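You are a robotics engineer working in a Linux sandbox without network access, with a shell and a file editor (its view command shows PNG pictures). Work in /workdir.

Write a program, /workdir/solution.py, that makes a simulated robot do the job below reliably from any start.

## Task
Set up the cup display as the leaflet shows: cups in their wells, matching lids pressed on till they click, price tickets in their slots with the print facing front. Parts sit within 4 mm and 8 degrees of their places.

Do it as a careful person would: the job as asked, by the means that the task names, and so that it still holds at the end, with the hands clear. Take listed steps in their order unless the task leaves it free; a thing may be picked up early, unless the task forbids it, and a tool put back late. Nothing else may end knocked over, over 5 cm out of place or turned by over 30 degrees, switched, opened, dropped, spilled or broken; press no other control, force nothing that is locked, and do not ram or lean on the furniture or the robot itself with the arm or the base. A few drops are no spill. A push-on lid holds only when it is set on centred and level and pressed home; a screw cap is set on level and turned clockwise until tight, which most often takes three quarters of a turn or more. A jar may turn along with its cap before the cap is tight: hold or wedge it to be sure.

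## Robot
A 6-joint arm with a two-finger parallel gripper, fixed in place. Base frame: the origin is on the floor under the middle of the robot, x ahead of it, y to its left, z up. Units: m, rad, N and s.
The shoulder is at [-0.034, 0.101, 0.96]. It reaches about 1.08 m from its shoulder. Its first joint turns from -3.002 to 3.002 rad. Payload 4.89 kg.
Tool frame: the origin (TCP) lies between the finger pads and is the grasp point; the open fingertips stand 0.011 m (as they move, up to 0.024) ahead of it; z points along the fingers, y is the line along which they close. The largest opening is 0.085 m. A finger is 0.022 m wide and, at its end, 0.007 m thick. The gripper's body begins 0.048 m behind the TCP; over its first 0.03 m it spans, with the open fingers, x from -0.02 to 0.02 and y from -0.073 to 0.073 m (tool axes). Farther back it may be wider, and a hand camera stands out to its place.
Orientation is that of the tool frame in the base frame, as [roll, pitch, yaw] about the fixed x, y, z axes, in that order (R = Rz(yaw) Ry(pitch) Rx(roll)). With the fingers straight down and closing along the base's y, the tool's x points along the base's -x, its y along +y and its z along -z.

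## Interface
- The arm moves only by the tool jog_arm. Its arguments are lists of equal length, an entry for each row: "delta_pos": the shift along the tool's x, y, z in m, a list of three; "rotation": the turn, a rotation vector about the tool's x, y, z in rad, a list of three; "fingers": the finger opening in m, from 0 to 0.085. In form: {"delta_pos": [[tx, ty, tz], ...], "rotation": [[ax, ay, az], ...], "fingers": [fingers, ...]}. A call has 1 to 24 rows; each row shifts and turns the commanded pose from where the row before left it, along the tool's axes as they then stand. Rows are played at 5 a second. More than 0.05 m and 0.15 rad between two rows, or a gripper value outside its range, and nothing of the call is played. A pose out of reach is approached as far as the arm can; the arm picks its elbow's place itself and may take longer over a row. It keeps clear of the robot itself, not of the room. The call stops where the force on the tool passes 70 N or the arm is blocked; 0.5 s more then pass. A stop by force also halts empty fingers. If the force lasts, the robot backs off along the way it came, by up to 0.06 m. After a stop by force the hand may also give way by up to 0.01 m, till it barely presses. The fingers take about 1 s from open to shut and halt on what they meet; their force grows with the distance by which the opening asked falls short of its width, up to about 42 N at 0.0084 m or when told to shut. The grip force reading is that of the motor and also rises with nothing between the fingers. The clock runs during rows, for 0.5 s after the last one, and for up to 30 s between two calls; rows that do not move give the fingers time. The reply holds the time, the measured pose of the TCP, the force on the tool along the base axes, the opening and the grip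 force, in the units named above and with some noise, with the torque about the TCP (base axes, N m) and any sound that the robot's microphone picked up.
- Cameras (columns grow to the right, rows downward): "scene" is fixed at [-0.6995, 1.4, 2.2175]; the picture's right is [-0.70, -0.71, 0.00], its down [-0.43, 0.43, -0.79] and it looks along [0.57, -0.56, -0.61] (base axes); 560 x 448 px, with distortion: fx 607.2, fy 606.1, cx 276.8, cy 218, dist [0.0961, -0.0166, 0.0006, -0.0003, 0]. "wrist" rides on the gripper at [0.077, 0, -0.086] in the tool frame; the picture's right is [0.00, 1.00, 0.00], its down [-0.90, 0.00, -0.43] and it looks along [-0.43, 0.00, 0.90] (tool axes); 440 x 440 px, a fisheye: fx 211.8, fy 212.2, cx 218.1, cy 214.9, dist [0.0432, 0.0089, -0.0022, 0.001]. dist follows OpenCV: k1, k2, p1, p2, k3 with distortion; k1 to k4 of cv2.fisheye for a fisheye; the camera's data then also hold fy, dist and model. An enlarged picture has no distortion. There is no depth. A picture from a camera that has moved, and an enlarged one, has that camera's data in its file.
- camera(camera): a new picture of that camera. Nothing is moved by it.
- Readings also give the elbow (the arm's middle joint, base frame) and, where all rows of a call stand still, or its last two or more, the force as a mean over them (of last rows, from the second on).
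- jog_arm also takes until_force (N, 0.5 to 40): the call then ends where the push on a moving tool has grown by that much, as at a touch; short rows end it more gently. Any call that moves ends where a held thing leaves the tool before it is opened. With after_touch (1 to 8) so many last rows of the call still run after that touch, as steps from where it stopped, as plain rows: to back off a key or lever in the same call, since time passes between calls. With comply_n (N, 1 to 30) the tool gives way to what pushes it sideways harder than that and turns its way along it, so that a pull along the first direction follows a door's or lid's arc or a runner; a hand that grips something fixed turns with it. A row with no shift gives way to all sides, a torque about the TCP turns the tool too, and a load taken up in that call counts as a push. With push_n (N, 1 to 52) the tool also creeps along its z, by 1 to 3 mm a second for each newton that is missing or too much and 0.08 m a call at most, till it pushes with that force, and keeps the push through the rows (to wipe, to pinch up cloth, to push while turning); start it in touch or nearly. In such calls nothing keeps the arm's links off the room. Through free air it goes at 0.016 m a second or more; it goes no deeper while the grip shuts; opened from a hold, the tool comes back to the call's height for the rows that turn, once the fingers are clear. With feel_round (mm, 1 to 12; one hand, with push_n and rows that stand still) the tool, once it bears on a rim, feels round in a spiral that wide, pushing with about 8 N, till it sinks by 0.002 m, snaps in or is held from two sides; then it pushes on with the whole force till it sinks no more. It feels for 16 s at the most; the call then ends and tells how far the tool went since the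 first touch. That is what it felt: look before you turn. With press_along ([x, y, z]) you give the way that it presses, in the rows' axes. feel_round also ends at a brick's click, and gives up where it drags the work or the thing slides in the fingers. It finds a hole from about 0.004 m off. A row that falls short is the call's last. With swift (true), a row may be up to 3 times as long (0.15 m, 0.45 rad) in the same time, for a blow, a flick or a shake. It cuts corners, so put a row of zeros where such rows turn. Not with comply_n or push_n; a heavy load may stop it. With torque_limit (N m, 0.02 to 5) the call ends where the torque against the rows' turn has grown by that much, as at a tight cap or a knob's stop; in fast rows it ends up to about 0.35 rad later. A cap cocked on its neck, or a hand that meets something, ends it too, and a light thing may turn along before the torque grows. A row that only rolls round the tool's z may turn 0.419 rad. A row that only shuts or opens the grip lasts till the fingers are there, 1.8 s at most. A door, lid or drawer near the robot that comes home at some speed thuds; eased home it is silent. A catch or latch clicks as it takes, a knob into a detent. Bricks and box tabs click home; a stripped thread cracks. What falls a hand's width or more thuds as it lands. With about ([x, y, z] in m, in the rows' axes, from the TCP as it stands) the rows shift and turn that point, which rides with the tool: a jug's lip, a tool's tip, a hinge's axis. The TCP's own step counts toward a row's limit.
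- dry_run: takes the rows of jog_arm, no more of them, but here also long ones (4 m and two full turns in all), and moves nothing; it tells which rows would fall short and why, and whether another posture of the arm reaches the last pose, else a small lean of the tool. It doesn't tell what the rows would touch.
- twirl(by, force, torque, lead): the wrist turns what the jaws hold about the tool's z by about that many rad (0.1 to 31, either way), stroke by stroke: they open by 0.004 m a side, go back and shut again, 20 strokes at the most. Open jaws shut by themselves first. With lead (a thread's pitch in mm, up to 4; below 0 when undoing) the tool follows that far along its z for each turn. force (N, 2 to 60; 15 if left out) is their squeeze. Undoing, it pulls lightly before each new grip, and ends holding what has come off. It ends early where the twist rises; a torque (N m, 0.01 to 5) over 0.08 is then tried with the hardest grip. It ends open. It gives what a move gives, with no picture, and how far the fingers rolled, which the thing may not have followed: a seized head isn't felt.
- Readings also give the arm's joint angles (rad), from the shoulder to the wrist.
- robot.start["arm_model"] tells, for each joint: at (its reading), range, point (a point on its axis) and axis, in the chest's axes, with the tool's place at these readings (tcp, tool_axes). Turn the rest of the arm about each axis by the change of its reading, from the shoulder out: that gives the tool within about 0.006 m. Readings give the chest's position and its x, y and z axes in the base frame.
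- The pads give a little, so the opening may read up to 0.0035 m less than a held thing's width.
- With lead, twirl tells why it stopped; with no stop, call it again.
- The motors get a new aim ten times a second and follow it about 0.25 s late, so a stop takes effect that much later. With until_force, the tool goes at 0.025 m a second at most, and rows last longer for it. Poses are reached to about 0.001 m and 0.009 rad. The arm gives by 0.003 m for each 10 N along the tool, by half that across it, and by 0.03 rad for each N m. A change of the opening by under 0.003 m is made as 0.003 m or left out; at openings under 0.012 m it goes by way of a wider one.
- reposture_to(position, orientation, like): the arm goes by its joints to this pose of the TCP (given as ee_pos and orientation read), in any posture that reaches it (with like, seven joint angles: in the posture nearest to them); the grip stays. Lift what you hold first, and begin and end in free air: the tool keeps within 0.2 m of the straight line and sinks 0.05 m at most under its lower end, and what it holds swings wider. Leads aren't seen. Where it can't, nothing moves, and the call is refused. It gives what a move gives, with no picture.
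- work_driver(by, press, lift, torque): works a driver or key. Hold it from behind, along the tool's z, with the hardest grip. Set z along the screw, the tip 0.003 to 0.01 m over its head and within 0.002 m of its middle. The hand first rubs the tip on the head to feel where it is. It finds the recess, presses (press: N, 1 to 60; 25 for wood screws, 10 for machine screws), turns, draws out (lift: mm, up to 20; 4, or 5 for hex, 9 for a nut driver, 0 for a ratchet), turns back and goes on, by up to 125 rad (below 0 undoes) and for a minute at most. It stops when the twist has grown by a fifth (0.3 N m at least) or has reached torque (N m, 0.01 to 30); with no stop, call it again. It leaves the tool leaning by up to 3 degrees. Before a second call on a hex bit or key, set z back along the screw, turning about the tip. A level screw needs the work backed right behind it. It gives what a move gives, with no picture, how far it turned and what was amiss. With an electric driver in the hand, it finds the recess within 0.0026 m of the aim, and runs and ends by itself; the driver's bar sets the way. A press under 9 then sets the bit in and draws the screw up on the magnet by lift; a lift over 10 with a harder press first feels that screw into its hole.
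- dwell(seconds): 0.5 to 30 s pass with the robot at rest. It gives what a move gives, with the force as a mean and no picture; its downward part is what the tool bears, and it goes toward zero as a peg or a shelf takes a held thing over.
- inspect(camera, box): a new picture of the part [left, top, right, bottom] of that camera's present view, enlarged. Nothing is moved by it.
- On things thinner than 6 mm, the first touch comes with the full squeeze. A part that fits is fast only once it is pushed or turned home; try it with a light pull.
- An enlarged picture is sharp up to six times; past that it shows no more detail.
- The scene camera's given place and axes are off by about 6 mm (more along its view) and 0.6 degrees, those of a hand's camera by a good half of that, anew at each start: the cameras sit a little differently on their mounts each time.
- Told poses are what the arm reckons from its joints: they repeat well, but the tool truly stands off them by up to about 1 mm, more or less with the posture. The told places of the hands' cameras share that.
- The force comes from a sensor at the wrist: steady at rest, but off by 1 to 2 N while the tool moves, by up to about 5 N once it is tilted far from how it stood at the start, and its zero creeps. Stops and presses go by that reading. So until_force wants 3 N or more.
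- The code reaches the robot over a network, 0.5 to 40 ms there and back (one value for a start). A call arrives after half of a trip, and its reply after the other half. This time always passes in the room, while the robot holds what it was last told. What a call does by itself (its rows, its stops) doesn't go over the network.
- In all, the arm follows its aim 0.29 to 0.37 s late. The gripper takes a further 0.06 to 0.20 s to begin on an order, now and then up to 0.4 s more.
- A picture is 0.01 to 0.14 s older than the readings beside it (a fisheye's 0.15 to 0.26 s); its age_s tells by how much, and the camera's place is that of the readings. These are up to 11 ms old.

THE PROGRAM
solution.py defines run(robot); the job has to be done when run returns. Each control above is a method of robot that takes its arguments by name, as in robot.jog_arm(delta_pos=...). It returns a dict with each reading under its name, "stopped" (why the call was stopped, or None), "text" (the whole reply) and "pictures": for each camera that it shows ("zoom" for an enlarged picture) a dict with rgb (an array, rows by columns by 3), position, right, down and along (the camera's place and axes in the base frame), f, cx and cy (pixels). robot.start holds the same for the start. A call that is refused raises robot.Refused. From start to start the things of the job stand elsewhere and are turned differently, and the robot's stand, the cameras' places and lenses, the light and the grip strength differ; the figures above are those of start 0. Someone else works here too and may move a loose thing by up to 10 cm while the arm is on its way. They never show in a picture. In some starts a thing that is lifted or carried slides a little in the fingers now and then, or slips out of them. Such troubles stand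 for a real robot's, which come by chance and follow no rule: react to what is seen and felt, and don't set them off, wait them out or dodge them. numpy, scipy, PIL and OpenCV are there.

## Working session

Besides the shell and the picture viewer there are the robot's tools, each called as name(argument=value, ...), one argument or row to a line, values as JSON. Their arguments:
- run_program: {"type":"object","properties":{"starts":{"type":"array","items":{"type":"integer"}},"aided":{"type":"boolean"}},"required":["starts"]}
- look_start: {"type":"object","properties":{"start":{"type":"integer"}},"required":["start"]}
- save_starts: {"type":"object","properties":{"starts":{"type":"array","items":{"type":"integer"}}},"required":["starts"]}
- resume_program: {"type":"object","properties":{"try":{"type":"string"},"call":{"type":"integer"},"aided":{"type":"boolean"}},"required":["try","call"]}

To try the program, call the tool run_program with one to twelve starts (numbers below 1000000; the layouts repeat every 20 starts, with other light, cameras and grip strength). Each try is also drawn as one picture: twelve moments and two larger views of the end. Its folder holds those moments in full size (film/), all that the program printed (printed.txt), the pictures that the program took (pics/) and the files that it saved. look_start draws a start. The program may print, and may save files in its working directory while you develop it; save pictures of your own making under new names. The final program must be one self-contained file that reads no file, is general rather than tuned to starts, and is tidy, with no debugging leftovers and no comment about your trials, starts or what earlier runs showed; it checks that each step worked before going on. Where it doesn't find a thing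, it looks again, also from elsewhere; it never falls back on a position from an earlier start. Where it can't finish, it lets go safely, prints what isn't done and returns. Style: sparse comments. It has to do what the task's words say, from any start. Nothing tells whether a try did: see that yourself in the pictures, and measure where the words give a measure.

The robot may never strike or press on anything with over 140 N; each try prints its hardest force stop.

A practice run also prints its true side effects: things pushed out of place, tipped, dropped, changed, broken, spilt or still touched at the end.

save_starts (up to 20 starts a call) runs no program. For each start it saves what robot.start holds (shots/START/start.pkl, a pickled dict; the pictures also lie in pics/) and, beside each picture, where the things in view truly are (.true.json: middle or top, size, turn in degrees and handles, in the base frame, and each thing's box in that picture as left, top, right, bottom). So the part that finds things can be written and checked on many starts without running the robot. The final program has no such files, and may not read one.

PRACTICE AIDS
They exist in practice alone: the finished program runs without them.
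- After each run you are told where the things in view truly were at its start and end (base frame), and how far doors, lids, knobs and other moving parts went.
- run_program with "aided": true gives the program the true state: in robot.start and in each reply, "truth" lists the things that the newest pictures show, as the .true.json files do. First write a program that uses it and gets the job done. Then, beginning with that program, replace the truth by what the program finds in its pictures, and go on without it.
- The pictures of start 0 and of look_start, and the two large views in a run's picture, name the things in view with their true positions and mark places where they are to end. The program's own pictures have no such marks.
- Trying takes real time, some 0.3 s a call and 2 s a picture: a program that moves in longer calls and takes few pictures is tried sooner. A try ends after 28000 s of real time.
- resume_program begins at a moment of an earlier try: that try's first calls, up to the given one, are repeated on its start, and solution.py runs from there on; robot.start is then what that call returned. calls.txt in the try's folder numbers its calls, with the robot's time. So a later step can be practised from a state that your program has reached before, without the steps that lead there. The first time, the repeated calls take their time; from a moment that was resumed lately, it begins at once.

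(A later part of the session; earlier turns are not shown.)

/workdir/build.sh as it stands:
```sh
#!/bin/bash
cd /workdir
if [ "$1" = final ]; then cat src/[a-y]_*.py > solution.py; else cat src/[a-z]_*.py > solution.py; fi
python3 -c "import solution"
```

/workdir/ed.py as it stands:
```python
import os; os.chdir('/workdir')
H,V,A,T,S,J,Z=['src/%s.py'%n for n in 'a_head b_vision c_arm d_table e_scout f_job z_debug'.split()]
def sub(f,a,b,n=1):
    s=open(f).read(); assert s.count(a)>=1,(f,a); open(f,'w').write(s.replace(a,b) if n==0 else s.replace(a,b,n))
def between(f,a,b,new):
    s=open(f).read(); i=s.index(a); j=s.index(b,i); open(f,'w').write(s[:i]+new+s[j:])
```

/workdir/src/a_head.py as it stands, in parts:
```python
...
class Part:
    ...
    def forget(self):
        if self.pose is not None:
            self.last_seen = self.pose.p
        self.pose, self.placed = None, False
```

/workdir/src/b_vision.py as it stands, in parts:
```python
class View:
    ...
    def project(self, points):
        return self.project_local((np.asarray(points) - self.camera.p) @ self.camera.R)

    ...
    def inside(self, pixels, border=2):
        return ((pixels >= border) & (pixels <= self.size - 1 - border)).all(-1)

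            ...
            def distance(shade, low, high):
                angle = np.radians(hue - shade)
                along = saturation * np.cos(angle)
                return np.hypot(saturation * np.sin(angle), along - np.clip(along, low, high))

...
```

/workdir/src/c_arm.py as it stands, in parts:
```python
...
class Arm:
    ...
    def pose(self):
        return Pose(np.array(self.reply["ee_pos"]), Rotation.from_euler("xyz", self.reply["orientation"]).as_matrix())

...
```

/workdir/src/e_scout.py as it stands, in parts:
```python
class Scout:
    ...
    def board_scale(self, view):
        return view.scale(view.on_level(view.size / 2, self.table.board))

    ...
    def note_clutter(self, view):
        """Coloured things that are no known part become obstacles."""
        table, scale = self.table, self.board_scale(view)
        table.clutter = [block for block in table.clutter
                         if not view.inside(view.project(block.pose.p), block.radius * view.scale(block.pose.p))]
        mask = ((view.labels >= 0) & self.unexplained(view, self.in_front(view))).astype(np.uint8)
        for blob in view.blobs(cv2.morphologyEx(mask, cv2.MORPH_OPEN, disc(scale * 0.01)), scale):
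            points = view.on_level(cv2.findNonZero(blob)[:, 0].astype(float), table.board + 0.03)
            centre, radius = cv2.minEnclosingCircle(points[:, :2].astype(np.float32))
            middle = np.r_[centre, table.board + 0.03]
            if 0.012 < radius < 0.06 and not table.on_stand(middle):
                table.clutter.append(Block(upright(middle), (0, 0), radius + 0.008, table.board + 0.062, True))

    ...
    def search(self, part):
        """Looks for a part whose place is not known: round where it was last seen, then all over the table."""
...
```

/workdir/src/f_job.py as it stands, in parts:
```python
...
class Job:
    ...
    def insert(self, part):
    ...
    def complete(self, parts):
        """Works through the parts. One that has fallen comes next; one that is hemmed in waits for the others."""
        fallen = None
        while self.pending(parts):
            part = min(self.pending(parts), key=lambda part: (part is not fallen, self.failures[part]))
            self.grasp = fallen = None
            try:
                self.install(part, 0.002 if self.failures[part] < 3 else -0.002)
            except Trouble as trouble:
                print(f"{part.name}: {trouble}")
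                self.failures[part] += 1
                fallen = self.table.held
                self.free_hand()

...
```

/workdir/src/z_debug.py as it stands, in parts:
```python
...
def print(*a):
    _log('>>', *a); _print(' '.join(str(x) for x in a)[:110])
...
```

View /workdir/tmp/v.png

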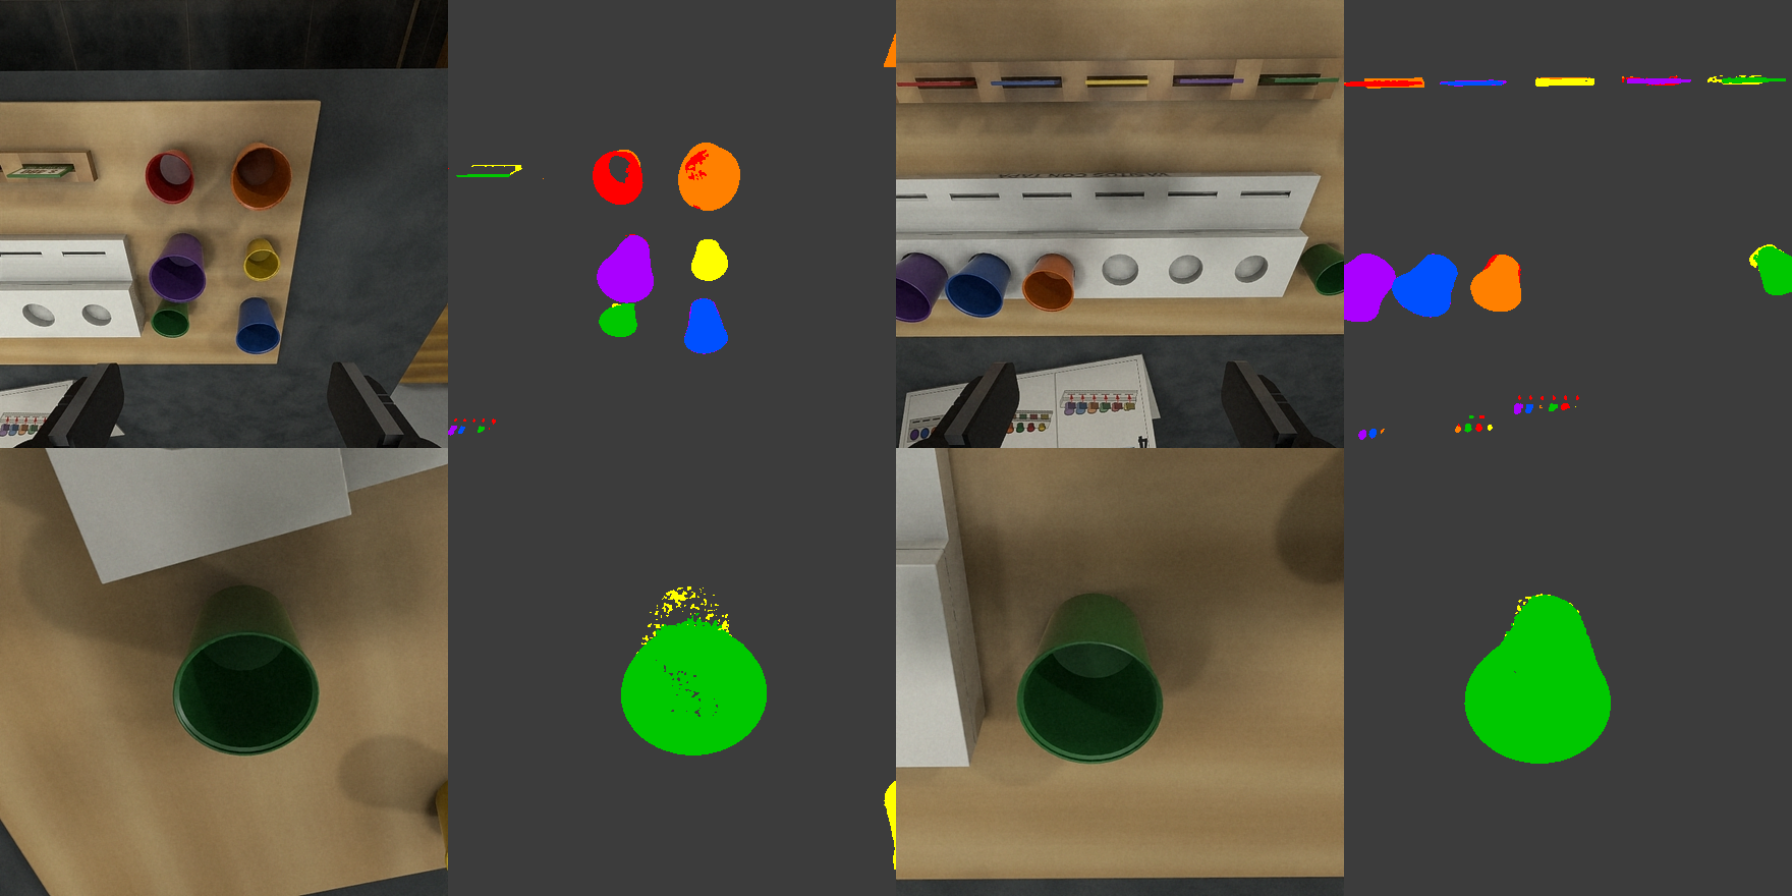

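```bash
cd /workdir && cat > tmp/ed2.py <<'EOF'
import sys; sys.path.insert(0,'/workdir')
from ed import *
sub(S,'''        """Coloured things that are no known part become obstacles."""
        table, scale = self.table, self.board_scale(view)
        table.clutter = [block for block in table.clutter
                         if not view.inside(view.project(block.pose.p), block.radius * view.scale(block.pose.p))]
''','''        """Coloured things that are no known part become obstacles, until they are seen anew or prove to be a part."""
        table, scale = self.table, self.board_scale(view)
        known = [part.pose.p for part in table.parts if part.pose is not None]
        table.clutter = [block for block in table.clutter if all(block.distance(point) > 0 for point in known)
                         and not view.inside(view.project(block.pose.p), block.radius * view.scale(block.pose.p))]
''')
sub(J,'''            self.grasp = fallen = None
            try:
''','''            self.grasp = fallen = None
            if self.failures[part]:
                part.forget()
            try:
''')
EOF
python3 tmp/ed2.py && ./build.sh && sed -n '/def complete/,/def review/p' src/f_job.py; grep -A22 "cut short" runs/020_start58/log.txt | cut -c1-200
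```

```text
    def complete(self, parts):
        """Works through the parts. One that has fallen comes next; one that is hemmed in waits for the others."""
        fallen = None
        while self.pending(parts):
            part = min(self.pending(parts), key=lambda part: (part is not fallen, self.failures[part]))
            self.grasp = fallen = None
            if self.failures[part]:
                part.forget()
            try:
                self.install(part, 0.002 if self.failures[part] < 3 else -0.002)
            except Trouble as trouble:
                print(f"{part.name}: {trouble}")
                self.failures[part] += 1
                fallen = self.table.held
                self.free_hand()

    def review(self):
>> orange ticket: the way was cut short: stopped in row 8: the held thing left the tool; the commanded pose is now the measured one
  [258 413s] locate orange ticket at [493.05 -57.06 749.19] True sup [0.4, 0.34, 0.3, 0.34, 0.98, 0.99, 0.99, 0.99, 0.48, 0.98, -0.88, -0.88, -0.88, -0.88, -0.89] [498.36 -60.33 735.19] [ 0.9 90.  -0.
  [258 413s] search orange ticket [498.36 -60.33 735.19] [ 0.9 90.  -0.9]
  [260 418s] confirm orange ticket True sup [1.0] [498.85 -60.13 734.27] [ 1. 90. -1.]
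  [265 428s] close_on True w 0.0440 rise 45
  [265 428s] pick orange ticket w 0.0440 f 10 yaw -1 lean 0 final False in_hand [10.13 -0.   20.09] [ -0. -90.  -0.]
  [267 433s] weigh_grip True w 0.0440 sup [1.0, 0.98] change [-0.27 -0.8   0.32] [-0.1  0.4  0.1]
  [271 441s] set_down [470.02 439.95 735.19] [ 69.3  69.3 -69.3]
  [279 454s] locate orange ticket at [461.85 440.48 749.19] True sup [0.29, 0.27, 0.29, 0.89, 0.89, 0.89, 0.9, 0.33, 0.89, -0.9, -0.89, -0.89, -0.9, -0.89] [471.35 440.09 735.19] [ 69.1  69.4 -69.1]
  [279 454s] search orange ticket [471.35 440.09 735.19] [ 69.1  69.4 -69.1]
  [281 458s] confirm orange ticket True sup [1.0] [470.63 439.8  733.4 ] [ 69.2  69.3 -69.2]
  [286 469s] close_on True w 0.0440 rise 71
  [286 469s] pick orange ticket w 0.0440 f 12 yaw -90 lean -43 final True in_hand [-2.96 -0.   28.47] [   0. -133.   -0.]
  [289 476s] weigh_grip True w 0.0440 sup [1.0, 0.99] change [-0.59  0.51 -0.38] [-0.1 -0.   0.3]
  [289 476s] sees_stand True
  [292 482s] sink short -1.1 off [ 0.17 -0.46] F [0.0, 1.0, 3.4]
  [296 486s] seated orange ticket True sup 0.99 [ 1.11 -0.3  -0.81] [ 0.1  0.9 -0.3]
  [298 491s] confirm green ticket True sup [1.0] [466.83 245.16 753.9 ] [ 0.   0.  -0.1]
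  [301 496s] close_on True w 0.0020 rise 45
  [301 496s] pick green ticket w 0.0020 f 20 yaw -90 lean -0 final True in_hand [ 0.21 -0.   30.1 ] [-127.3 -127.3    0.1]
  [303 498s] weigh_grip True w 0.0020 sup [] change [-0.08 -0.5   0.  ] [-0.  0.  0.]
  [303 498s] sees_stand True
  [306 503s] sink short -0.5 off [ 0.34 -0.13] F [-0.5, 0.1, 1.5]
```

run_program(
  starts=[60,62,63,64,65,66,67,68,69,70,71,72],
)

```text
start 60: the program ran to its end; ended at 505 s after 311 calls; force stops 0; side effects: none; picture: runs/021_start60/film.png
truly, at the start (base frame, m): yellow cup middle [0.555, 0.49, 0.749], turned -90.0 degrees; red cup middle [0.47, 0.407, 0.752], turned -90.0 degrees; green cup middle [0.626, 0.389, 0.754], turned 16.0 degrees; orange cup middle [0.468, 0.481, 0.757], turned -63.0 degrees; blue cup middle [0.64, 0.49, 0.76], turned -90.0 degrees; purple cup middle [0.555, 0.407, 0.762], turned -90.0 degrees; yellow price ticket middle [0.467, 0.165, 0.752], turned -90.0 degrees; red price ticket middle [0.467, 0.034, 0.752], turned -90.0 degrees; green price ticket middle [0.467, 0.295, 0.752], turned -90.0 degrees; orange price ticket middle [0.467, -0.031, 0.752], turned -90.0 degrees; blue price ticket middle [0.467, 0.099, 0.752], turned -90.0 degrees; purple price ticket middle [0.467, 0.23, 0.752], turned -90.0 degrees; yellow lid middle [0.465, -0.228, 0.737], turned -90.0 degrees; red lid middle [0.639, -0.228, 0.737], turned -90.0 degrees; green lid middle [0.552, -0.143, 0.737], turned -90.0 degrees; orange lid middle [0.639, -0.143, 0.737], turned -90.0 degrees
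truly, at the end (base frame, m): yellow cup middle [0.621, 0.302, 0.771], turned -90.0 degrees; red cup middle [0.62, 0.234, 0.774], turned -90.0 degrees; green cup middle [0.621, 0.166, 0.776], turned 16.0 degrees; orange cup middle [0.622, 0.098, 0.779], turned -63.0 degrees; blue cup middle [0.621, 0.03, 0.782], turned -90.0 degrees; purple cup middle [0.622, -0.037, 0.784], turned -140.0 degrees; yellow price ticket middle [0.551, 0.302, 0.755], turned -90.0 degrees; red price ticket middle [0.551, 0.234, 0.755], turned -90.0 degrees; green price ticket middle [0.551, 0.166, 0.755], turned -90.0 degrees; orange price ticket middle [0.551, 0.098, 0.755], turned -90.0 degrees; blue price ticket middle [0.551, 0.031, 0.755], turned -90.0 degrees; purple price ticket middle [0.551, -0.037, 0.755], turned -90.0 degrees; yellow lid middle [0.621, 0.302, 0.787], turned -90.0 degrees; red lid middle [0.62, 0.234, 0.792], turned -60.0 degrees; green lid middle [0.621, 0.166, 0.797], turned -90.0 degrees; orange lid middle [0.622, 0.098, 0.803], turned -130.0 degrees
The display is set up.

start 62: the program ran to its end; ended at 533 s after 330 calls; force stops 0; side effects: none; picture: runs/021_start62/film.png
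truly, at the start (base frame, m): yellow cup middle [0.705, 0.54, 0.749], turned -90.0 degrees; red cup middle [0.606, 0.475, 0.752], turned -46.0 degrees; green cup middle [0.79, 0.457, 0.754], turned -90.0 degrees; orange cup middle [0.62, 0.54, 0.757], turned -90.0 degrees; blue cup middle [0.79, 0.54, 0.76], turned -90.0 degrees; purple cup middle [0.705, 0.457, 0.762], turned -90.0 degrees; yellow price ticket middle [0.617, 0.215, 0.752], turned -90.0 degrees; red price ticket middle [0.617, 0.084, 0.752], turned -90.0 degrees; green price ticket middle [0.617, 0.345, 0.752], turned -90.0 degrees; orange price ticket middle [0.617, 0.019, 0.752], turned -90.0 degrees; blue price ticket middle [0.617, 0.149, 0.752], turned -90.0 degrees; purple price ticket middle [0.617, 0.28, 0.752], turned -90.0 degrees; yellow lid middle [0.615, -0.178, 0.737], turned -90.0 degrees; red lid middle [0.789, -0.178, 0.737], turned -90.0 degrees; green lid middle [0.702, -0.093, 0.737], turned -90.0 degrees; orange lid middle [0.789, -0.093, 0.737], turned -90.0 degrees
truly, at the end (base frame, m): yellow cup middle [0.771, 0.353, 0.771], turned -90.0 degrees; red cup middle [0.77, 0.284, 0.774], turned -46.0 degrees; green cup middle [0.772, 0.217, 0.776], turned -89.0 degrees; orange cup middle [0.77, 0.149, 0.779], turned -90.0 degrees; blue cup middle [0.77, 0.081, 0.782], turned -90.0 degrees; purple cup middle [0.772, 0.013, 0.784], turned -91.0 degrees; yellow price ticket middle [0.701, 0.353, 0.755], turned -90.0 degrees; red price ticket middle [0.7, 0.284, 0.755], turned -90.0 degrees; green price ticket middle [0.701, 0.217, 0.755], turned -90.0 degrees; orange price ticket middle [0.701, 0.149, 0.755], turned -90.0 degrees; blue price ticket middle [0.701, 0.081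, 0.755], turned -90.0 degrees; purple price ticket middle [0.701, 0.013, 0.755], turned -90.0 degrees; yellow lid middle [0.771, 0.353, 0.787], turned -90.0 degrees; red lid middle [0.77, 0.284, 0.792], turned -59.0 degrees; green lid middle [0.772, 0.217, 0.797], turned -89.0 degrees; orange lid middle [0.77, 0.149, 0.803], turned -130.0 degrees
The display is set up.

start 63: the program ran to its end; ended at 542 s after 326 calls; force stops 0; side effects: none; picture: runs/021_start63/film.png
truly, at the start (base frame, m): yellow cup middle [0.705, 0.34, 0.749], turned -90.0 degrees; red cup middle [0.62, 0.257, 0.752], turned -90.0 degrees; green cup middle [0.782, 0.272, 0.754], turned -169.0 degrees; orange cup middle [0.62, 0.34, 0.757], turned -90.0 degrees; blue cup middle [0.79, 0.34, 0.76], turned -90.0 degrees; purple cup middle [0.705, 0.257, 0.762], turned -90.0 degrees; yellow price ticket middle [0.617, 0.015, 0.752], turned -90.0 degrees; red price ticket middle [0.617, -0.116, 0.752], turned -90.0 degrees; green price ticket middle [0.617, 0.145, 0.752], turned -90.0 degrees; orange price ticket middle [0.617, -0.181, 0.752], turned -90.0 degrees; blue price ticket middle [0.617, -0.051, 0.752], turned -90.0 degrees; purple price ticket middle [0.617, 0.08, 0.752], turned -90.0 degrees; yellow lid middle [0.615, -0.378, 0.737], turned -90.0 degrees; red lid middle [0.795, -0.364, 0.737], turned -81.0 degrees; green lid middle [0.702, -0.293, 0.737], turned -90.0 degrees; orange lid middle [0.789, -0.293, 0.737], turned -90.0 degrees
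truly, at the end (base frame, m): yellow cup middle [0.771, 0.151, 0.771], turned -92.0 degrees; red cup middle [0.77, 0.083, 0.774], turned -91.0 degrees; green cup middle [0.771, 0.017, 0.776], turned -169.0 degrees; orange cup middle [0.77, -0.052, 0.779], turned -85.0 degrees; blue cup middle [0.77, -0.12, 0.782], turned -87.0 degrees; purple cup middle [0.772, -0.188, 0.784], turned -90.0 degrees; yellow price ticket middle [0.701, 0.152, 0.755], turned -90.0 degrees; red price ticket middle [0.701, 0.083, 0.755], turned -90.0 degrees; green price ticket middle [0.701, 0.017, 0.755], turned -90.0 degrees; orange price ticket middle [0.701, -0.052, 0.755], turned -90.0 degrees; blue price ticket middle [0.701, -0.119, 0.755], turned -90.0 degrees; purple price ticket middle [0.701, -0.188, 0.755], turned -90.0 degrees; yellow lid middle [0.771, 0.151, 0.787], turned -90.0 degrees; red lid middle [0.77, 0.083, 0.792], turned -32.0 degrees; green lid middle [0.771, 0.017, 0.797], turned -90.0 degrees; orange lid middle [0.77, -0.052, 0.803], turned -130.0 degrees
yellow cup: the hand has no room to put it in
The display is set up.

start 64: the program ran to its end; ended at 526 s after 335 calls; force stops 0; side effects: none; picture: runs/021_start64/film.png
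truly, at the start (base frame, m): yellow cup middle [0.605, 0.44, 0.749], turned -90.0 degrees; red cup middle [0.502, 0.344, 0.752], turned 43.0 degrees; green cup middle [0.69, 0.357, 0.754], turned -90.0 degrees; orange cup middle [0.52, 0.44, 0.757], turned -90.0 degrees; blue cup middle [0.69, 0.44, 0.76], turned -90.0 degrees; purple cup middle [0.605, 0.357, 0.762], turned -90.0 degrees; yellow price ticket middle [0.517, 0.115, 0.752], turned -90.0 degrees; red price ticket middle [0.517, -0.016, 0.752], turned -90.0 degrees; green price ticket middle [0.517, 0.245, 0.752], turned -90.0 degrees; orange price ticket middle [0.517, -0.081, 0.752], turned -90.0 degrees; blue price ticket middle [0.517, 0.049, 0.752], turned -90.0 degrees; purple price ticket middle [0.517, 0.18, 0.752], turned -90.0 degrees; yellow lid middle [0.515, -0.278, 0.737], turned -90.0 degrees; red lid middle [0.689, -0.278, 0.737], turned -90.0 degrees; green lid middle [0.602, -0.193, 0.737], turned -90.0 degrees; orange lid middle [0.689, -0.193, 0.737], turned -90.0 degrees
truly, at the end (base frame, m): yellow cup middle [0.672, 0.252, 0.771], turned -91.0 degrees; red cup middle [0.671, 0.184, 0.774], turned 44.0 degrees; green cup middle [0.672, 0.115, 0.776], turned -90.0 degrees; orange cup middle [0.671, 0.048, 0.779], turned -90.0 degrees; blue cup middle [0.672, -0.019, 0.782], turned -90.0 degrees; purple cup middle [0.672, -0.087, 0.784], turned -90.0 degrees; yellow price ticket middle [0.601, 0.252, 0.755], turned -90.0 degrees; red price ticket middle [0.601, 0.184, 0.755], turned -90.0 degrees; green price ticket middle [0.601, 0.117, 0.755], turned -90.0 degrees; orange price ticket middle [0.601, 0.048, 0.755], turned -91.0 degrees; blue price ticket middle [0.601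, -0.019, 0.755], turned -90.0 degrees; purple price ticket middle [0.601, -0.087, 0.755], turned -90.0 degrees; yellow lid middle [0.672, 0.252, 0.787], turned -90.0 degrees; red lid middle [0.671, 0.184, 0.792], turned -59.0 degrees; green lid middle [0.672, 0.115, 0.797], turned -90.0 degrees; orange lid middle [0.671, 0.048, 0.803], turned -130.0 degrees
The display is set up.

start 65: the program ran to its end; ended at 534 s after 330 calls; force stops 0; side effects: none; picture: runs/021_start65/film.png
truly, at the start (base frame, m): yellow cup middle [0.555, 0.49, 0.749], turned -90.0 degrees; red cup middle [0.47, 0.407, 0.752], turned -90.0 degrees; green cup middle [0.64, 0.407, 0.754], turned -90.0 degrees; orange cup middle [0.47, 0.49, 0.757], turned -90.0 degrees; blue cup middle [0.64, 0.49, 0.76], turned -90.0 degrees; purple cup middle [0.555, 0.407, 0.762], turned -90.0 degrees; yellow price ticket middle [0.467, 0.165, 0.752], turned -90.0 degrees; red price ticket middle [0.467, 0.034, 0.752], turned -90.0 degrees; green price ticket middle [0.467, 0.295, 0.752], turned -90.0 degrees; orange price ticket middle [0.467, -0.031, 0.752], turned -90.0 degrees; blue price ticket middle [0.467, 0.099, 0.752], turned -90.0 degrees; purple price ticket middle [0.467, 0.23, 0.752], turned -90.0 degrees; yellow lid middle [0.465, -0.228, 0.737], turned -90.0 degrees; red lid middle [0.631, -0.246, 0.737], turned 141.0 degrees; green lid middle [0.552, -0.143, 0.737], turned -90.0 degrees; orange lid middle [0.639, -0.143, 0.737], turned -90.0 degrees
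truly, at the end (base frame, m): yellow cup middle [0.62, 0.301, 0.771], turned -89.0 degrees; red cup middle [0.621, 0.233, 0.774], turned -88.0 degrees; green cup middle [0.622, 0.165, 0.776], turned -90.0 degrees; orange cup middle [0.621, 0.098, 0.779], turned -89.0 degrees; blue cup middle [0.622, 0.03, 0.782], turned -88.0 degrees; purple cup middle [0.622, -0.037, 0.784], turned -90.0 degrees; yellow price ticket middle [0.551, 0.302, 0.755], turned -90.0 degrees; red price ticket middle [0.551, 0.234, 0.755], turned -90.0 degrees; green price ticket middle [0.552, 0.166, 0.755], turned -90.0 degrees; orange price ticket middle [0.551, 0.098, 0.755], turned -90.0 degrees; blue price ticket middle [0.552, 0.03, 0.755], turned -90.0 degrees; purple price ticket middle [0.551, -0.037, 0.755], turned -90.0 degrees; yellow lid middle [0.62, 0.301, 0.787], turned -90.0 degrees; red lid middle [0.621, 0.233, 0.792], turned 142.0 degrees; green lid middle [0.622, 0.165, 0.797], turned -90.0 degrees; orange lid middle [0.621, 0.098, 0.803], turned -129.0 degrees
yellow ticket: the way was cut short: stopped in row 4: the held thing left the tool; the commanded pose is no
yellow ticket: the way was cut short: stopped in row 4: the held thing left the tool; the commanded pose is no
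The display is set up.

start 66: the program ran to its end; ended at 509 s after 319 calls; force stops 0; side effects: none; picture: runs/021_start66/film.png
truly, at the start (base frame, m): yellow cup middle [0.655, 0.39, 0.749], turned -90.0 degrees; red cup middle [0.57, 0.307, 0.752], turned -90.0 degrees; green cup middle [0.754, 0.321, 0.754], turned -56.0 degrees; orange cup middle [0.561, 0.378, 0.757], turned -9.0 degrees; blue cup middle [0.74, 0.39, 0.76], turned -90.0 degrees; purple cup middle [0.655, 0.307, 0.762], turned -90.0 degrees; yellow price ticket middle [0.567, 0.065, 0.752], turned -90.0 degrees; red price ticket middle [0.567, -0.066, 0.752], turned -90.0 degrees; green price ticket middle [0.567, 0.195, 0.752], turned -90.0 degrees; orange price ticket middle [0.567, -0.131, 0.752], turned -90.0 degrees; blue price ticket middle [0.567, -0.001, 0.752], turned -90.0 degrees; purple price ticket middle [0.567, 0.13, 0.752], turned -90.0 degrees; yellow lid middle [0.565, -0.328, 0.737], turned -90.0 degrees; red lid middle [0.739, -0.328, 0.737], turned -90.0 degrees; green lid middle [0.652, -0.243, 0.737], turned -90.0 degrees; orange lid middle [0.739, -0.243, 0.737], turned -90.0 degrees
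truly, at the end (base frame, m): yellow cup middle [0.722, 0.201, 0.771], turned -90.0 degrees; red cup middle [0.721, 0.134, 0.774], turned -90.0 degrees; green cup middle [0.722, 0.065, 0.776], turned -56.0 degrees; orange cup middle [0.721, -0.002, 0.779], turned -9.0 degrees; blue cup middle [0.721, -0.069, 0.782], turned -89.0 degrees; purple cup middle [0.722, -0.137, 0.784], turned -92.0 degrees; yellow price ticket middle [0.651, 0.202, 0.755], turned -90.0 degrees; red price ticket middle [0.651, 0.134, 0.755], turned -90.0 degrees; green price ticket middle [0.651, 0.066, 0.755], turned -90.0 degrees; orange price ticket middle [0.651, -0.002, 0.755], turned -90.0 degrees; blue price ticket middle [0.652, -0.069, 0.755], turned -90.0 degrees; purple price ticket middle [0.651, -0.138, 0.755], turned -90.0 degrees; yellow lid middle [0.722, 0.201, 0.787], turned -90.0 degrees; red lid middle [0.721, 0.134, 0.792], turned -70.0 degrees; green lid middle [0.722, 0.065, 0.797], turned -90.0 degrees; orange lid middle [0.721, -0.002, 0.803], turned -130.0 degrees
The display is set up.

start 67: the program ran to its end; ended at 545 s after 340 calls; force stops 0; side effects: none; picture: runs/021_start67/film.png
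truly, at the start (base frame, m): yellow cup middle [0.7, 0.402, 0.749], turned -145.0 degrees; red cup middle [0.62, 0.307, 0.752], turned -90.0 degrees; green cup middle [0.79, 0.307, 0.754], turned -90.0 degrees; orange cup middle [0.62, 0.39, 0.757], turned -90.0 degrees; blue cup middle [0.79, 0.39, 0.76], turned -90.0 degrees; purple cup middle [0.691, 0.304, 0.762], turned 12.0 degrees; yellow price ticket middle [0.617, 0.065, 0.752], turned -90.0 degrees; red price ticket middle [0.617, -0.066, 0.752], turned -90.0 degrees; green price ticket middle [0.617, 0.195, 0.752], turned -90.0 degrees; orange price ticket middle [0.617, -0.131, 0.752], turned -90.0 degrees; blue price ticket middle [0.617, -0.001, 0.752], turned -90.0 degrees; purple price ticket middle [0.617, 0.13, 0.752], turned -90.0 degrees; yellow lid middle [0.615, -0.328, 0.737], turned -90.0 degrees; red lid middle [0.789, -0.328, 0.737], turned -90.0 degrees; green lid middle [0.702, -0.243, 0.737], turned -90.0 degrees; orange lid middle [0.789, -0.243, 0.737], turned -90.0 degrees
truly, at the end (base frame, m): yellow cup middle [0.77, 0.202, 0.771], turned -144.0 degrees; red cup middle [0.772, 0.133, 0.774], turned -90.0 degrees; green cup middle [0.771, 0.066, 0.776], turned -90.0 degrees; orange cup middle [0.772, -0.002, 0.779], turned -90.0 degrees; blue cup middle [0.772, -0.069, 0.782], turned -90.0 degrees; purple cup middle [0.772, -0.138, 0.784], turned 8.0 degrees; yellow price ticket middle [0.701, 0.201, 0.755], turned -90.0 degrees; red price ticket middle [0.701, 0.134, 0.755], turned -90.0 degrees; green price ticket middle [0.701, 0.066, 0.755], turned -90.0 degrees; orange price ticket middle [0.701, -0.001, 0.755], turned -90.0 degrees; blue price ticket middle [0.701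, -0.07, 0.755], turned -90.0 degrees; purple price ticket middle [0.701, -0.137, 0.755], turned -90.0 degrees; yellow lid middle [0.77, 0.202, 0.787], turned -90.0 degrees; red lid middle [0.772, 0.133, 0.792], turned -70.0 degrees; green lid middle [0.771, 0.066, 0.797], turned -90.0 degrees; orange lid middle [0.772, -0.002, 0.803], turned -129.0 degrees
The display is set up.

start 68: the program ran to its end; ended at 516 s after 313 calls; force stops 0; side effects: none; picture: runs/021_start68/film.png
truly, at the start (base frame, m): yellow cup middle [0.605, 0.44, 0.749], turned -90.0 degrees; red cup middle [0.52, 0.357, 0.752], turned -90.0 degrees; green cup middle [0.69, 0.357, 0.754], turned -90.0 degrees; orange cup middle [0.52, 0.44, 0.757], turned -90.0 degrees; blue cup middle [0.69, 0.44, 0.76], turned -90.0 degrees; purple cup middle [0.605, 0.357, 0.762], turned -90.0 degrees; yellow price ticket middle [0.517, 0.115, 0.752], turned -90.0 degrees; red price ticket middle [0.517, -0.016, 0.752], turned -90.0 degrees; green price ticket middle [0.517, 0.245, 0.752], turned -90.0 degrees; orange price ticket middle [0.517, -0.081, 0.752], turned -90.0 degrees; blue price ticket middle [0.517, 0.049, 0.752], turned -90.0 degrees; purple price ticket middle [0.517, 0.18, 0.752], turned -90.0 degrees; yellow lid middle [0.515, -0.278, 0.737], turned -90.0 degrees; red lid middle [0.689, -0.278, 0.737], turned -90.0 degrees; green lid middle [0.602, -0.193, 0.737], turned -90.0 degrees; orange lid middle [0.689, -0.193, 0.737], turned -90.0 degrees
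truly, at the end (base frame, m): red cup middle [0.671, 0.184, 0.774], turned -90.0 degrees; green cup middle [0.671, 0.117, 0.776], turned -90.0 degrees; orange cup middle [0.67, 0.048, 0.779], turned -89.0 degrees; blue cup middle [0.672, -0.019, 0.782], turned -90.0 degrees; purple cup middle [0.671, -0.087, 0.784], turned -90.0 degrees; yellow price ticket middle [0.601, 0.252, 0.755], turned -90.0 degrees; red price ticket middle [0.602, 0.184, 0.755], turned -90.0 degrees; green price ticket middle [0.601, 0.117, 0.755], turned -90.0 degrees; orange price ticket middle [0.601, 0.049, 0.755], turned -90.0 degrees; blue price ticket middle [0.601, -0.019, 0.755], turned -90.0 degrees; purple price ticket middle [0.601, -0.087, 0.755], turned -90.0 degrees; yellow lid middle [0.672, 0.253, 0.787], turned -90.0 degrees; red lid middle [0.671, 0.184, 0.792], turned -60.0 degrees; green lid middle [0.671, 0.117, 0.797], turned -90.0 degrees; orange lid middle [0.67, 0.048, 0.803], turned -129.0 degrees; blue lid middle [0.672, -0.019, 0.808], turned -90.0 degrees
The display is set up.

start 69: the program ran to its end; ended at 495 s after 305 calls; force stops 0; side effects: none; picture: runs/021_start69/film.png
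truly, at the start (base frame, m): yellow cup middle [0.655, 0.49, 0.749], turned -90.0 degrees; red cup middle [0.569, 0.388, 0.752], turned -157.0 degrees; green cup middle [0.74, 0.407, 0.754], turned -90.0 degrees; orange cup middle [0.58, 0.508, 0.757], turned -117.0 degrees; blue cup middle [0.74, 0.49, 0.76], turned -90.0 degrees; purple cup middle [0.655, 0.407, 0.762], turned -90.0 degrees; yellow price ticket middle [0.567, 0.165, 0.752], turned -90.0 degrees; red price ticket middle [0.567, 0.034, 0.752], turned -90.0 degrees; green price ticket middle [0.567, 0.295, 0.752], turned -90.0 degrees; orange price ticket middle [0.567, -0.031, 0.752], turned -90.0 degrees; blue price ticket middle [0.567, 0.099, 0.752], turned -90.0 degrees; purple price ticket middle [0.567, 0.23, 0.752], turned -90.0 degrees; yellow lid middle [0.582, -0.241, 0.737], turned 166.0 degrees; red lid middle [0.739, -0.228, 0.737], turned -90.0 degrees; green lid middle [0.652, -0.143, 0.737], turned -90.0 degrees; orange lid middle [0.739, -0.143, 0.737], turned -90.0 degrees
truly, at the end (base frame, m): yellow cup middle [0.721, 0.302, 0.771], turned -88.0 degrees; red cup middle [0.72, 0.233, 0.774], turned -155.0 degrees; green cup middle [0.721, 0.166, 0.776], turned -90.0 degrees; orange cup middle [0.72, 0.099, 0.779], turned -116.0 degrees; blue cup middle [0.72, 0.031, 0.782], turned -90.0 degrees; purple cup middle [0.722, -0.038, 0.784], turned -90.0 degrees; yellow price ticket middle [0.651, 0.301, 0.755], turned -90.0 degrees; red price ticket middle [0.651, 0.235, 0.755], turned -90.0 degrees; green price ticket middle [0.651, 0.166, 0.755], turned -90.0 degrees; orange price ticket middle [0.651, 0.098, 0.755], turned -90.0 degrees; blue price ticket middle [0.651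, 0.031, 0.755], turned -90.0 degrees; purple price ticket middle [0.651, -0.037, 0.755], turned -90.0 degrees; yellow lid middle [0.721, 0.302, 0.787], turned 168.0 degrees; red lid middle [0.72, 0.233, 0.792], turned -58.0 degrees; green lid middle [0.721, 0.166, 0.797], turned -91.0 degrees; orange lid middle [0.72, 0.099, 0.803], turned -129.0 degrees
The display is set up.

start 70: the program ran to its end; ended at 494 s after 301 calls; force stops 0; side effects: none; picture: runs/021_start70/film.png
truly, at the start (base frame, m): yellow cup middle [0.545, 0.33, 0.749], turned -72.0 degrees; red cup middle [0.47, 0.257, 0.752], turned -90.0 degrees; green cup middle [0.64, 0.257, 0.754], turned -90.0 degrees; orange cup middle [0.47, 0.34, 0.757], turned -90.0 degrees; blue cup middle [0.64, 0.34, 0.76], turned -90.0 degrees; purple cup middle [0.555, 0.257, 0.762], turned -90.0 degrees; yellow price ticket middle [0.467, 0.015, 0.752], turned -90.0 degrees; red price ticket middle [0.467, -0.116, 0.752], turned -90.0 degrees; green price ticket middle [0.467, 0.145, 0.752], turned -90.0 degrees; orange price ticket middle [0.467, -0.181, 0.752], turned -90.0 degrees; blue price ticket middle [0.467, -0.051, 0.752], turned -90.0 degrees; purple price ticket middle [0.467, 0.08, 0.752], turned -90.0 degrees; yellow lid middle [0.465, -0.378, 0.737], turned -90.0 degrees; red lid middle [0.639, -0.378, 0.737], turned -90.0 degrees; green lid middle [0.552, -0.293, 0.737], turned -90.0 degrees; orange lid middle [0.639, -0.293, 0.737], turned -90.0 degrees
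truly, at the end (base frame, m): yellow cup middle [0.621, 0.151, 0.771], turned -73.0 degrees; red cup middle [0.622, 0.083, 0.774], turned -87.0 degrees; green cup middle [0.622, 0.015, 0.776], turned -90.0 degrees; orange cup middle [0.621, -0.051, 0.779], turned -88.0 degrees; blue cup middle [0.621, -0.119, 0.782], turned -90.0 degrees; purple cup middle [0.622, -0.188, 0.784], turned -89.0 degrees; yellow price ticket middle [0.551, 0.151, 0.755], turned -90.0 degrees; red price ticket middle [0.551, 0.085, 0.755], turned -90.0 degrees; green price ticket middle [0.551, 0.016, 0.755], turned -90.0 degrees; orange price ticket middle [0.552, -0.051, 0.755], turned -90.0 degrees; blue price ticket middle [0.551, -0.119, 0.755], turned -90.0 degrees; purple price ticket middle [0.551, -0.187, 0.755], turned -90.0 degrees; yellow lid middle [0.621, 0.151, 0.787], turned -90.0 degrees; red lid middle [0.622, 0.083, 0.792], turned -57.0 degrees; green lid middle [0.622, 0.015, 0.797], turned -90.0 degrees; orange lid middle [0.621, -0.051, 0.803], turned -128.0 degrees
The display is set up.

start 71: the program ran to its end; ended at 589 s after 351 calls; force stops 0; side effects: none; picture: runs/021_start71/film.png
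truly, at the start (base frame, m): yellow cup middle [0.705, 0.49, 0.749], turned -90.0 degrees; red cup middle [0.637, 0.407, 0.752], turned -27.0 degrees; green cup middle [0.79, 0.407, 0.754], turned -90.0 degrees; orange cup middle [0.62, 0.49, 0.757], turned -90.0 degrees; blue cup middle [0.79, 0.49, 0.76], turned -90.0 degrees; purple cup middle [0.705, 0.407, 0.762], turned -90.0 degrees; yellow price ticket middle [0.617, 0.165, 0.752], turned -90.0 degrees; red price ticket middle [0.617, 0.034, 0.752], turned -90.0 degrees; green price ticket middle [0.617, 0.295, 0.752], turned -90.0 degrees; orange price ticket middle [0.617, -0.031, 0.752], turned -90.0 degrees; blue price ticket middle [0.617, 0.099, 0.752], turned -90.0 degrees; purple price ticket middle [0.617, 0.23, 0.752], turned -90.0 degrees; yellow lid middle [0.597, -0.247, 0.737], turned 138.0 degrees; red lid middle [0.789, -0.228, 0.737], turned -90.0 degrees; green lid middle [0.702, -0.143, 0.737], turned -90.0 degrees; orange lid middle [0.789, -0.143, 0.737], turned -90.0 degrees
truly, at the end (base frame, m): yellow cup middle [0.772, 0.302, 0.771], turned -90.0 degrees; red cup middle [0.771, 0.234, 0.774], turned -26.0 degrees; green cup middle [0.771, 0.166, 0.776], turned -90.0 degrees; orange cup middle [0.771, 0.098, 0.779], turned -89.0 degrees; blue cup middle [0.772, 0.03, 0.782], turned -90.0 degrees; purple cup middle [0.772, -0.038, 0.784], turned -158.0 degrees; yellow price ticket middle [0.701, 0.302, 0.755], turned -90.0 degrees; red price ticket middle [0.701, 0.234, 0.755], turned -90.0 degrees; green price ticket middle [0.701, 0.166, 0.755], turned -90.0 degrees; orange price ticket middle [0.702, 0.098, 0.755], turned -90.0 degrees; blue price ticket middle [0.701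, 0.03, 0.755], turned -90.0 degrees; purple price ticket middle [0.701, -0.038, 0.755], turned -90.0 degrees; yellow lid middle [0.772, 0.302, 0.787], turned 149.0 degrees; red lid middle [0.771, 0.234, 0.792], turned -60.0 degrees; green lid middle [0.771, 0.166, 0.797], turned -90.0 degrees; orange lid middle [0.771, 0.098, 0.803], turned -130.0 degrees
orange ticket: the way was cut short: stopped in row 10: the held thing left the tool; the commanded pose is n
The display is set up.

start 72: the program ran to its end; ended at 500 s after 299 calls; force stops 0; side effects: none; picture: runs/021_start72/film.png
truly, at the start (base frame, m): yellow cup middle [0.555, 0.39, 0.749], turned -90.0 degrees; red cup middle [0.47, 0.307, 0.752], turned -90.0 degrees; green cup middle [0.64, 0.307, 0.754], turned -90.0 degrees; orange cup middle [0.47, 0.39, 0.757], turned -90.0 degrees; blue cup middle [0.64, 0.39, 0.76], turned -90.0 degrees; purple cup middle [0.555, 0.307, 0.762], turned -90.0 degrees; yellow price ticket middle [0.467, 0.065, 0.752], turned -90.0 degrees; red price ticket middle [0.467, -0.066, 0.752], turned -90.0 degrees; green price ticket middle [0.467, 0.195, 0.752], turned -90.0 degrees; orange price ticket middle [0.467, -0.131, 0.752], turned -90.0 degrees; blue price ticket middle [0.467, -0.001, 0.752], turned -90.0 degrees; purple price ticket middle [0.467, 0.13, 0.752], turned -90.0 degrees; yellow lid middle [0.479, -0.341, 0.737], turned -34.0 degrees; red lid middle [0.639, -0.328, 0.737], turned -90.0 degrees; green lid middle [0.538, -0.247, 0.737], turned 5.0 degrees; orange lid middle [0.639, -0.243, 0.737], turned -90.0 degrees
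truly, at the end (base frame, m): yellow cup middle [0.621, 0.203, 0.771], turned -89.0 degrees; red cup middle [0.621, 0.134, 0.774], turned -90.0 degrees; green cup middle [0.62, 0.065, 0.776], turned -90.0 degrees; orange cup middle [0.62, -0.002, 0.779], turned -90.0 degrees; blue cup middle [0.621, -0.069, 0.782], turned -91.0 degrees; purple cup middle [0.622, -0.137, 0.784], turned -89.0 degrees; yellow price ticket middle [0.551, 0.202, 0.755], turned -90.0 degrees; red price ticket middle [0.551, 0.134, 0.755], turned -90.0 degrees; green price ticket middle [0.551, 0.067, 0.755], turned -90.0 degrees; orange price ticket middle [0.551, -0.001, 0.755], turned -90.0 degrees; blue price ticket middle [0.551, -0.069, 0.755], turned -90.0 degrees; purple price ticket middle [0.551, -0.137, 0.755], turned -90.0 degrees; yellow lid middle [0.621, 0.203, 0.787], turned -34.0 degrees; red lid middle [0.621, 0.134, 0.792], turned -60.0 degrees; green lid middle [0.62, 0.065, 0.797], turned 5.0 degrees; orange lid middle [0.62, -0.002, 0.803], turned -130.0 degrees
The display is set up.
```

```bash
cd /workdir && cat > t27.py <<'EOF'
import re,glob,sys
for f in sorted(glob.glob(sys.argv[1]+'/log.txt')):
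    out=[]; cur=''
    for l in open(f):
        m=re.search(r'pick (\w+) (\w+)',l)
        if m: cur=m[1][0]+m[2][0]
        n=re.match(r'\s*\[(\d+) ',l); n=n[1] if n else ''
        if 'sink short' in l:
            s=float(l.split('short')[1].split()[0])
            if s>2: out.append(f'{cur}:short{s}@{n}')
        elif 'square_up' in l: out.append(f'{cur}:square@{n}')
        elif 'sees_stand False' in l: out.append(f'stand?@{n}')
        elif 'close_on False' in l: out.append(f'miss@{n}')
        elif m:=re.search(r'(confirm|seated) (\w+) (\w+) False',l): out.append(f'{m[1]}:{m[2][0]}{m[3][0]}@{n}')
        elif m:=re.search(r'search (\w+) (\w+)',l): out.append(f'search:{m[1][0]}{m[2][0]}')
        elif m:=re.search(r'seated (\w+) (\w+) True sup ([\d.]+)',l):
            if float(m[3])<{'cup':.62,'lid':.78,'ticket':.7}[m[2]]: out.append(f'low:{m[1][0]}{m[2][0]}{m[3]}@{n}')
        elif m:=re.search(r'fit_stand .* sup ([\d.]+)',l):
            if float(m[1])<.85: out.append('stand'+m[1])
        elif re.search(r'press_home .*calls [1-9]',l): out.append(f'{cur}:press')
        elif ':None' in l: out+= re.findall(r'\w\w:None',l)
    print(f.split('/')[1][4:],' '.join(out))
EOF
python3 t27.py 'runs/0[12][019]_start[4-7]?'; grep -B8 -A3 "no room to put" runs/021_start63/log.txt | cut -c1-200
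```

```text
start40 search:gt
start41 
start42 pt:short8.9@217 pt:square@225 search:gt
start43 yt:short6.8@294
start44 rt:short7.2@278
start45 pt:short8.6@217
start46 
start47 
start48 pt:short7.9@222 stand?@313
start49 miss@102 search:yt
start50 search:bt
start51 
start52 pt:short8.6@214 pt:short9.4@221 ot:square@262
start53 
start54 miss@73 rt:square@306
start55 
start56 confirm:gc@66 search:gc
start57 
start58 pt:short7.7@213 search:ot search:ot
start59 
start60 gc:None search:gc
start61 
start60 gc:None search:gc
start62 ot:short8.4@246 ot:short8.0@253 ot:short7.7@259 ot:square@267
start63 search:yc
start64 rt:short7.4@278 rt:short7.9@285 yt:short7.7@305 stand?@317
start65 search:yt search:yt
start66 bt:short8.0@233 bt:short7.7@239
start67 pt:short9.0@227 bt:short8.5@250 rt:square@307
start68 pt:short7.7@215 pt:short8.5@223
start69 
start70 
start71 search:ot search:ot ot:short7.0@290
start72 
  [85 141s] sees_stand True
  [90 148s] sink short 1.8 off [-0.95  0.23] F [0.1, -0.1, 0.6]
  [93 152s] seated red cup True sup 0.81 [-0.72 -1.22  0.68] [ 0.3 -0.2  0. ]
  [95 154s] confirm yellow cup True sup [0.9] [704.55 338.87 751.57] [-0.  -0.   0.4]
  [98 160s] close_on True w 0.0367 rise 45
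  [98 160s] pick yellow cup w 0.0367 f 27 yaw -90 lean 0 final True in_hand [ 0.17  0.   23.24] [127.3 127.3   0. ]
  [100 163s] weigh_grip True w 0.0363 sup [0.45, 0.83] change [ 1.32 -1.86 -2.04] [ 3.8 -0.9 -0. ]
  [100 163s] sees_stand True
>> yellow cup: the hand has no room to put it in
  [103 167s] weigh_grip True w 0.0363 sup [0.66, 0.76] change [-1.07  0.12  1.54] [0.6 0.4 0. ]
  [107 175s] set_down [619.75 255.99 752.72] [-1.4  3.7 -0.2]
  [115 189s] locate yellow cup at [621.96 256.04 749.55] True sup [0.8, 0.88, 0.87, -0.86] [618.44 255.91 752.08] [-0.   0.   0.9]
```

```bash
cd /workdir && grep -il "buckl\|spoil" -r e?.py exp_base.py runs/*/printed.txt runs/*/calls.txt runs/*/log.txt 2>/dev/null | head; head -30 e7.py; cat exp.sh; ls runs | cut -c1-3 | uniq -c | tr '\n' ' '; grep -h "pick.*ticket w 0.0[34]" runs/0[12][1-9]_*/log.txt | awk '{print $7,$9}' | sort | uniq -c | sort -k3 -n | tail -8
```

```text
from ed import *
sub(S,'''        fit = fit_part(part, place, [view], spread, place.R, hidden=[self.cover(view, part, place.p)],
                       reaches=(10, 7, 4, 2.5, 2))''','''        fit = fit_outline(part, place, [view], spread, place.R, hidden=[self.cover(view, part, place.p)],
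                          reaches=(12, 8, 4, 2.5, 2), by_colour=part.kind == "ticket")''')
#!/bin/bash
cd /workdir; cat src/[a-y]_*.py exp_base.py $1 > solution.py; python3 -c "import solution"
      1 002       1 003       1 004       1 005       1 006       1 007       2 008      12 009       1 010       1 011       3 012       8 013       8 014       4 015       4 016       4 017       5 018      10 019      12 020      12 021       1 0.0439 13
      1 0.0440 14
      2 0.0441 14
      3 0.0441 15
      2 0.0440 16
      1 0.0440 19
      2 0.0440 20
      1 0.0440 22
```

```bash
cd /workdir && sed -n 262,268p runs/020_start58/calls.txt | cut -c1-150; cat > solution.py <<'EOF'
def run(robot):
    z = [[0, 0, 0]] * 5
    print(robot.start["opening"], robot.start["finger_force"])
    for f in (0.040, 0.037, 0.034, 0.02, 0.0, 0.0, 0.06):
        r = robot.jog_arm(delta_pos=z, rotation=z, fingers=[f] * 5)
        print(f, r["opening"], r["finger_force"], r.get("heard"), r["stopped"])
    robot.jog_arm(delta_pos=[[0, 0, -0.02]] * 3, rotation=z[:3], fingers=[0.06] * 3)
    robot.inspect(camera="wrist", box=[150, 150, 290, 290])
EOF
```

```text
262 421.9 s jog_arm
263 424.7 s jog_arm
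264 425.8 s jog_arm
265 427.7 s jog_arm
266 432.8 s jog_arm
267 432.8 s inspect
268 434.1 s jog_arm
```

resume_program(
  try="020_start58",
  call=265,
)

```text
start 58: the program ran to its end; ended at 441 s after 9 calls; force stops 0; side effects: none; picture: runs/022_start58/film.png
truly, at the start (base frame, m): yellow cup middle [0.555, 0.44, 0.749], turned -90.0 degrees; red cup middle [0.471, 0.342, 0.752], turned 103.0 degrees; green cup middle [0.64, 0.357, 0.754], turned -90.0 degrees; orange cup middle [0.47, 0.44, 0.757], turned -90.0 degrees; blue cup middle [0.64, 0.44, 0.76], turned -90.0 degrees; purple cup middle [0.555, 0.357, 0.762], turned -90.0 degrees; yellow price ticket middle [0.467, 0.115, 0.752], turned -90.0 degrees; red price ticket middle [0.467, -0.016, 0.752], turned -90.0 degrees; green price ticket middle [0.467, 0.245, 0.752], turned -90.0 degrees; orange price ticket middle [0.467, -0.081, 0.752], turned -90.0 degrees; blue price ticket middle [0.467, 0.049, 0.752], turned -90.0 degrees; purple price ticket middle [0.467, 0.18, 0.752], turned -90.0 degrees; yellow lid middle [0.465, -0.278, 0.737], turned -90.0 degrees; red lid middle [0.639, -0.278, 0.737], turned -90.0 degrees; green lid middle [0.552, -0.193, 0.737], turned -90.0 degrees; orange lid middle [0.639, -0.193, 0.737], turned -90.0 degrees
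truly, at the end (base frame, m): yellow cup middle [0.621, 0.252, 0.771], turned -91.0 degrees; red cup middle [0.621, 0.184, 0.774], turned 104.0 degrees; green cup middle [0.622, 0.116, 0.776], turned -90.0 degrees; orange cup middle [0.622, 0.049, 0.779], turned -90.0 degrees; blue cup middle [0.621, -0.019, 0.782], turned -78.0 degrees; purple cup middle [0.622, -0.087, 0.784], turned -90.0 degrees; yellow price ticket middle [0.467, 0.115, 0.752], turned -90.0 degrees; red price ticket middle [0.467, -0.016, 0.752], turned -90.0 degrees; green price ticket middle [0.467, 0.245, 0.752], turned -90.0 degrees; orange price ticket middle [0.499, -0.06, 0.733], turned -91.0 degrees; blue price ticket middle [0.551, -0.019, 0.755], turned -90.0 degrees; purple price ticket middle [0.551, -0.088, 0.755], turned -90.0 degrees; yellow lid middle [0.621, 0.252, 0.787], turned -89.0 degrees; red lid middle [0.621, 0.184, 0.792], turned -78.0 degrees; green lid middle [0.622, 0.116, 0.797], turned -90.0 degrees; orange lid middle [0.622, 0.049, 0.803], turned -140.0 degrees
0.044 9.2
0.04 0.044 10.3 None None
0.037 0.044 19.5 None None
0.034 0.044 25.9 None None
0.02 0.044 25.3 None None
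0.0 0.044 25.3 None None
0.0 0.044 25.2 None None
0.06 0.0604 0.0 None None
```

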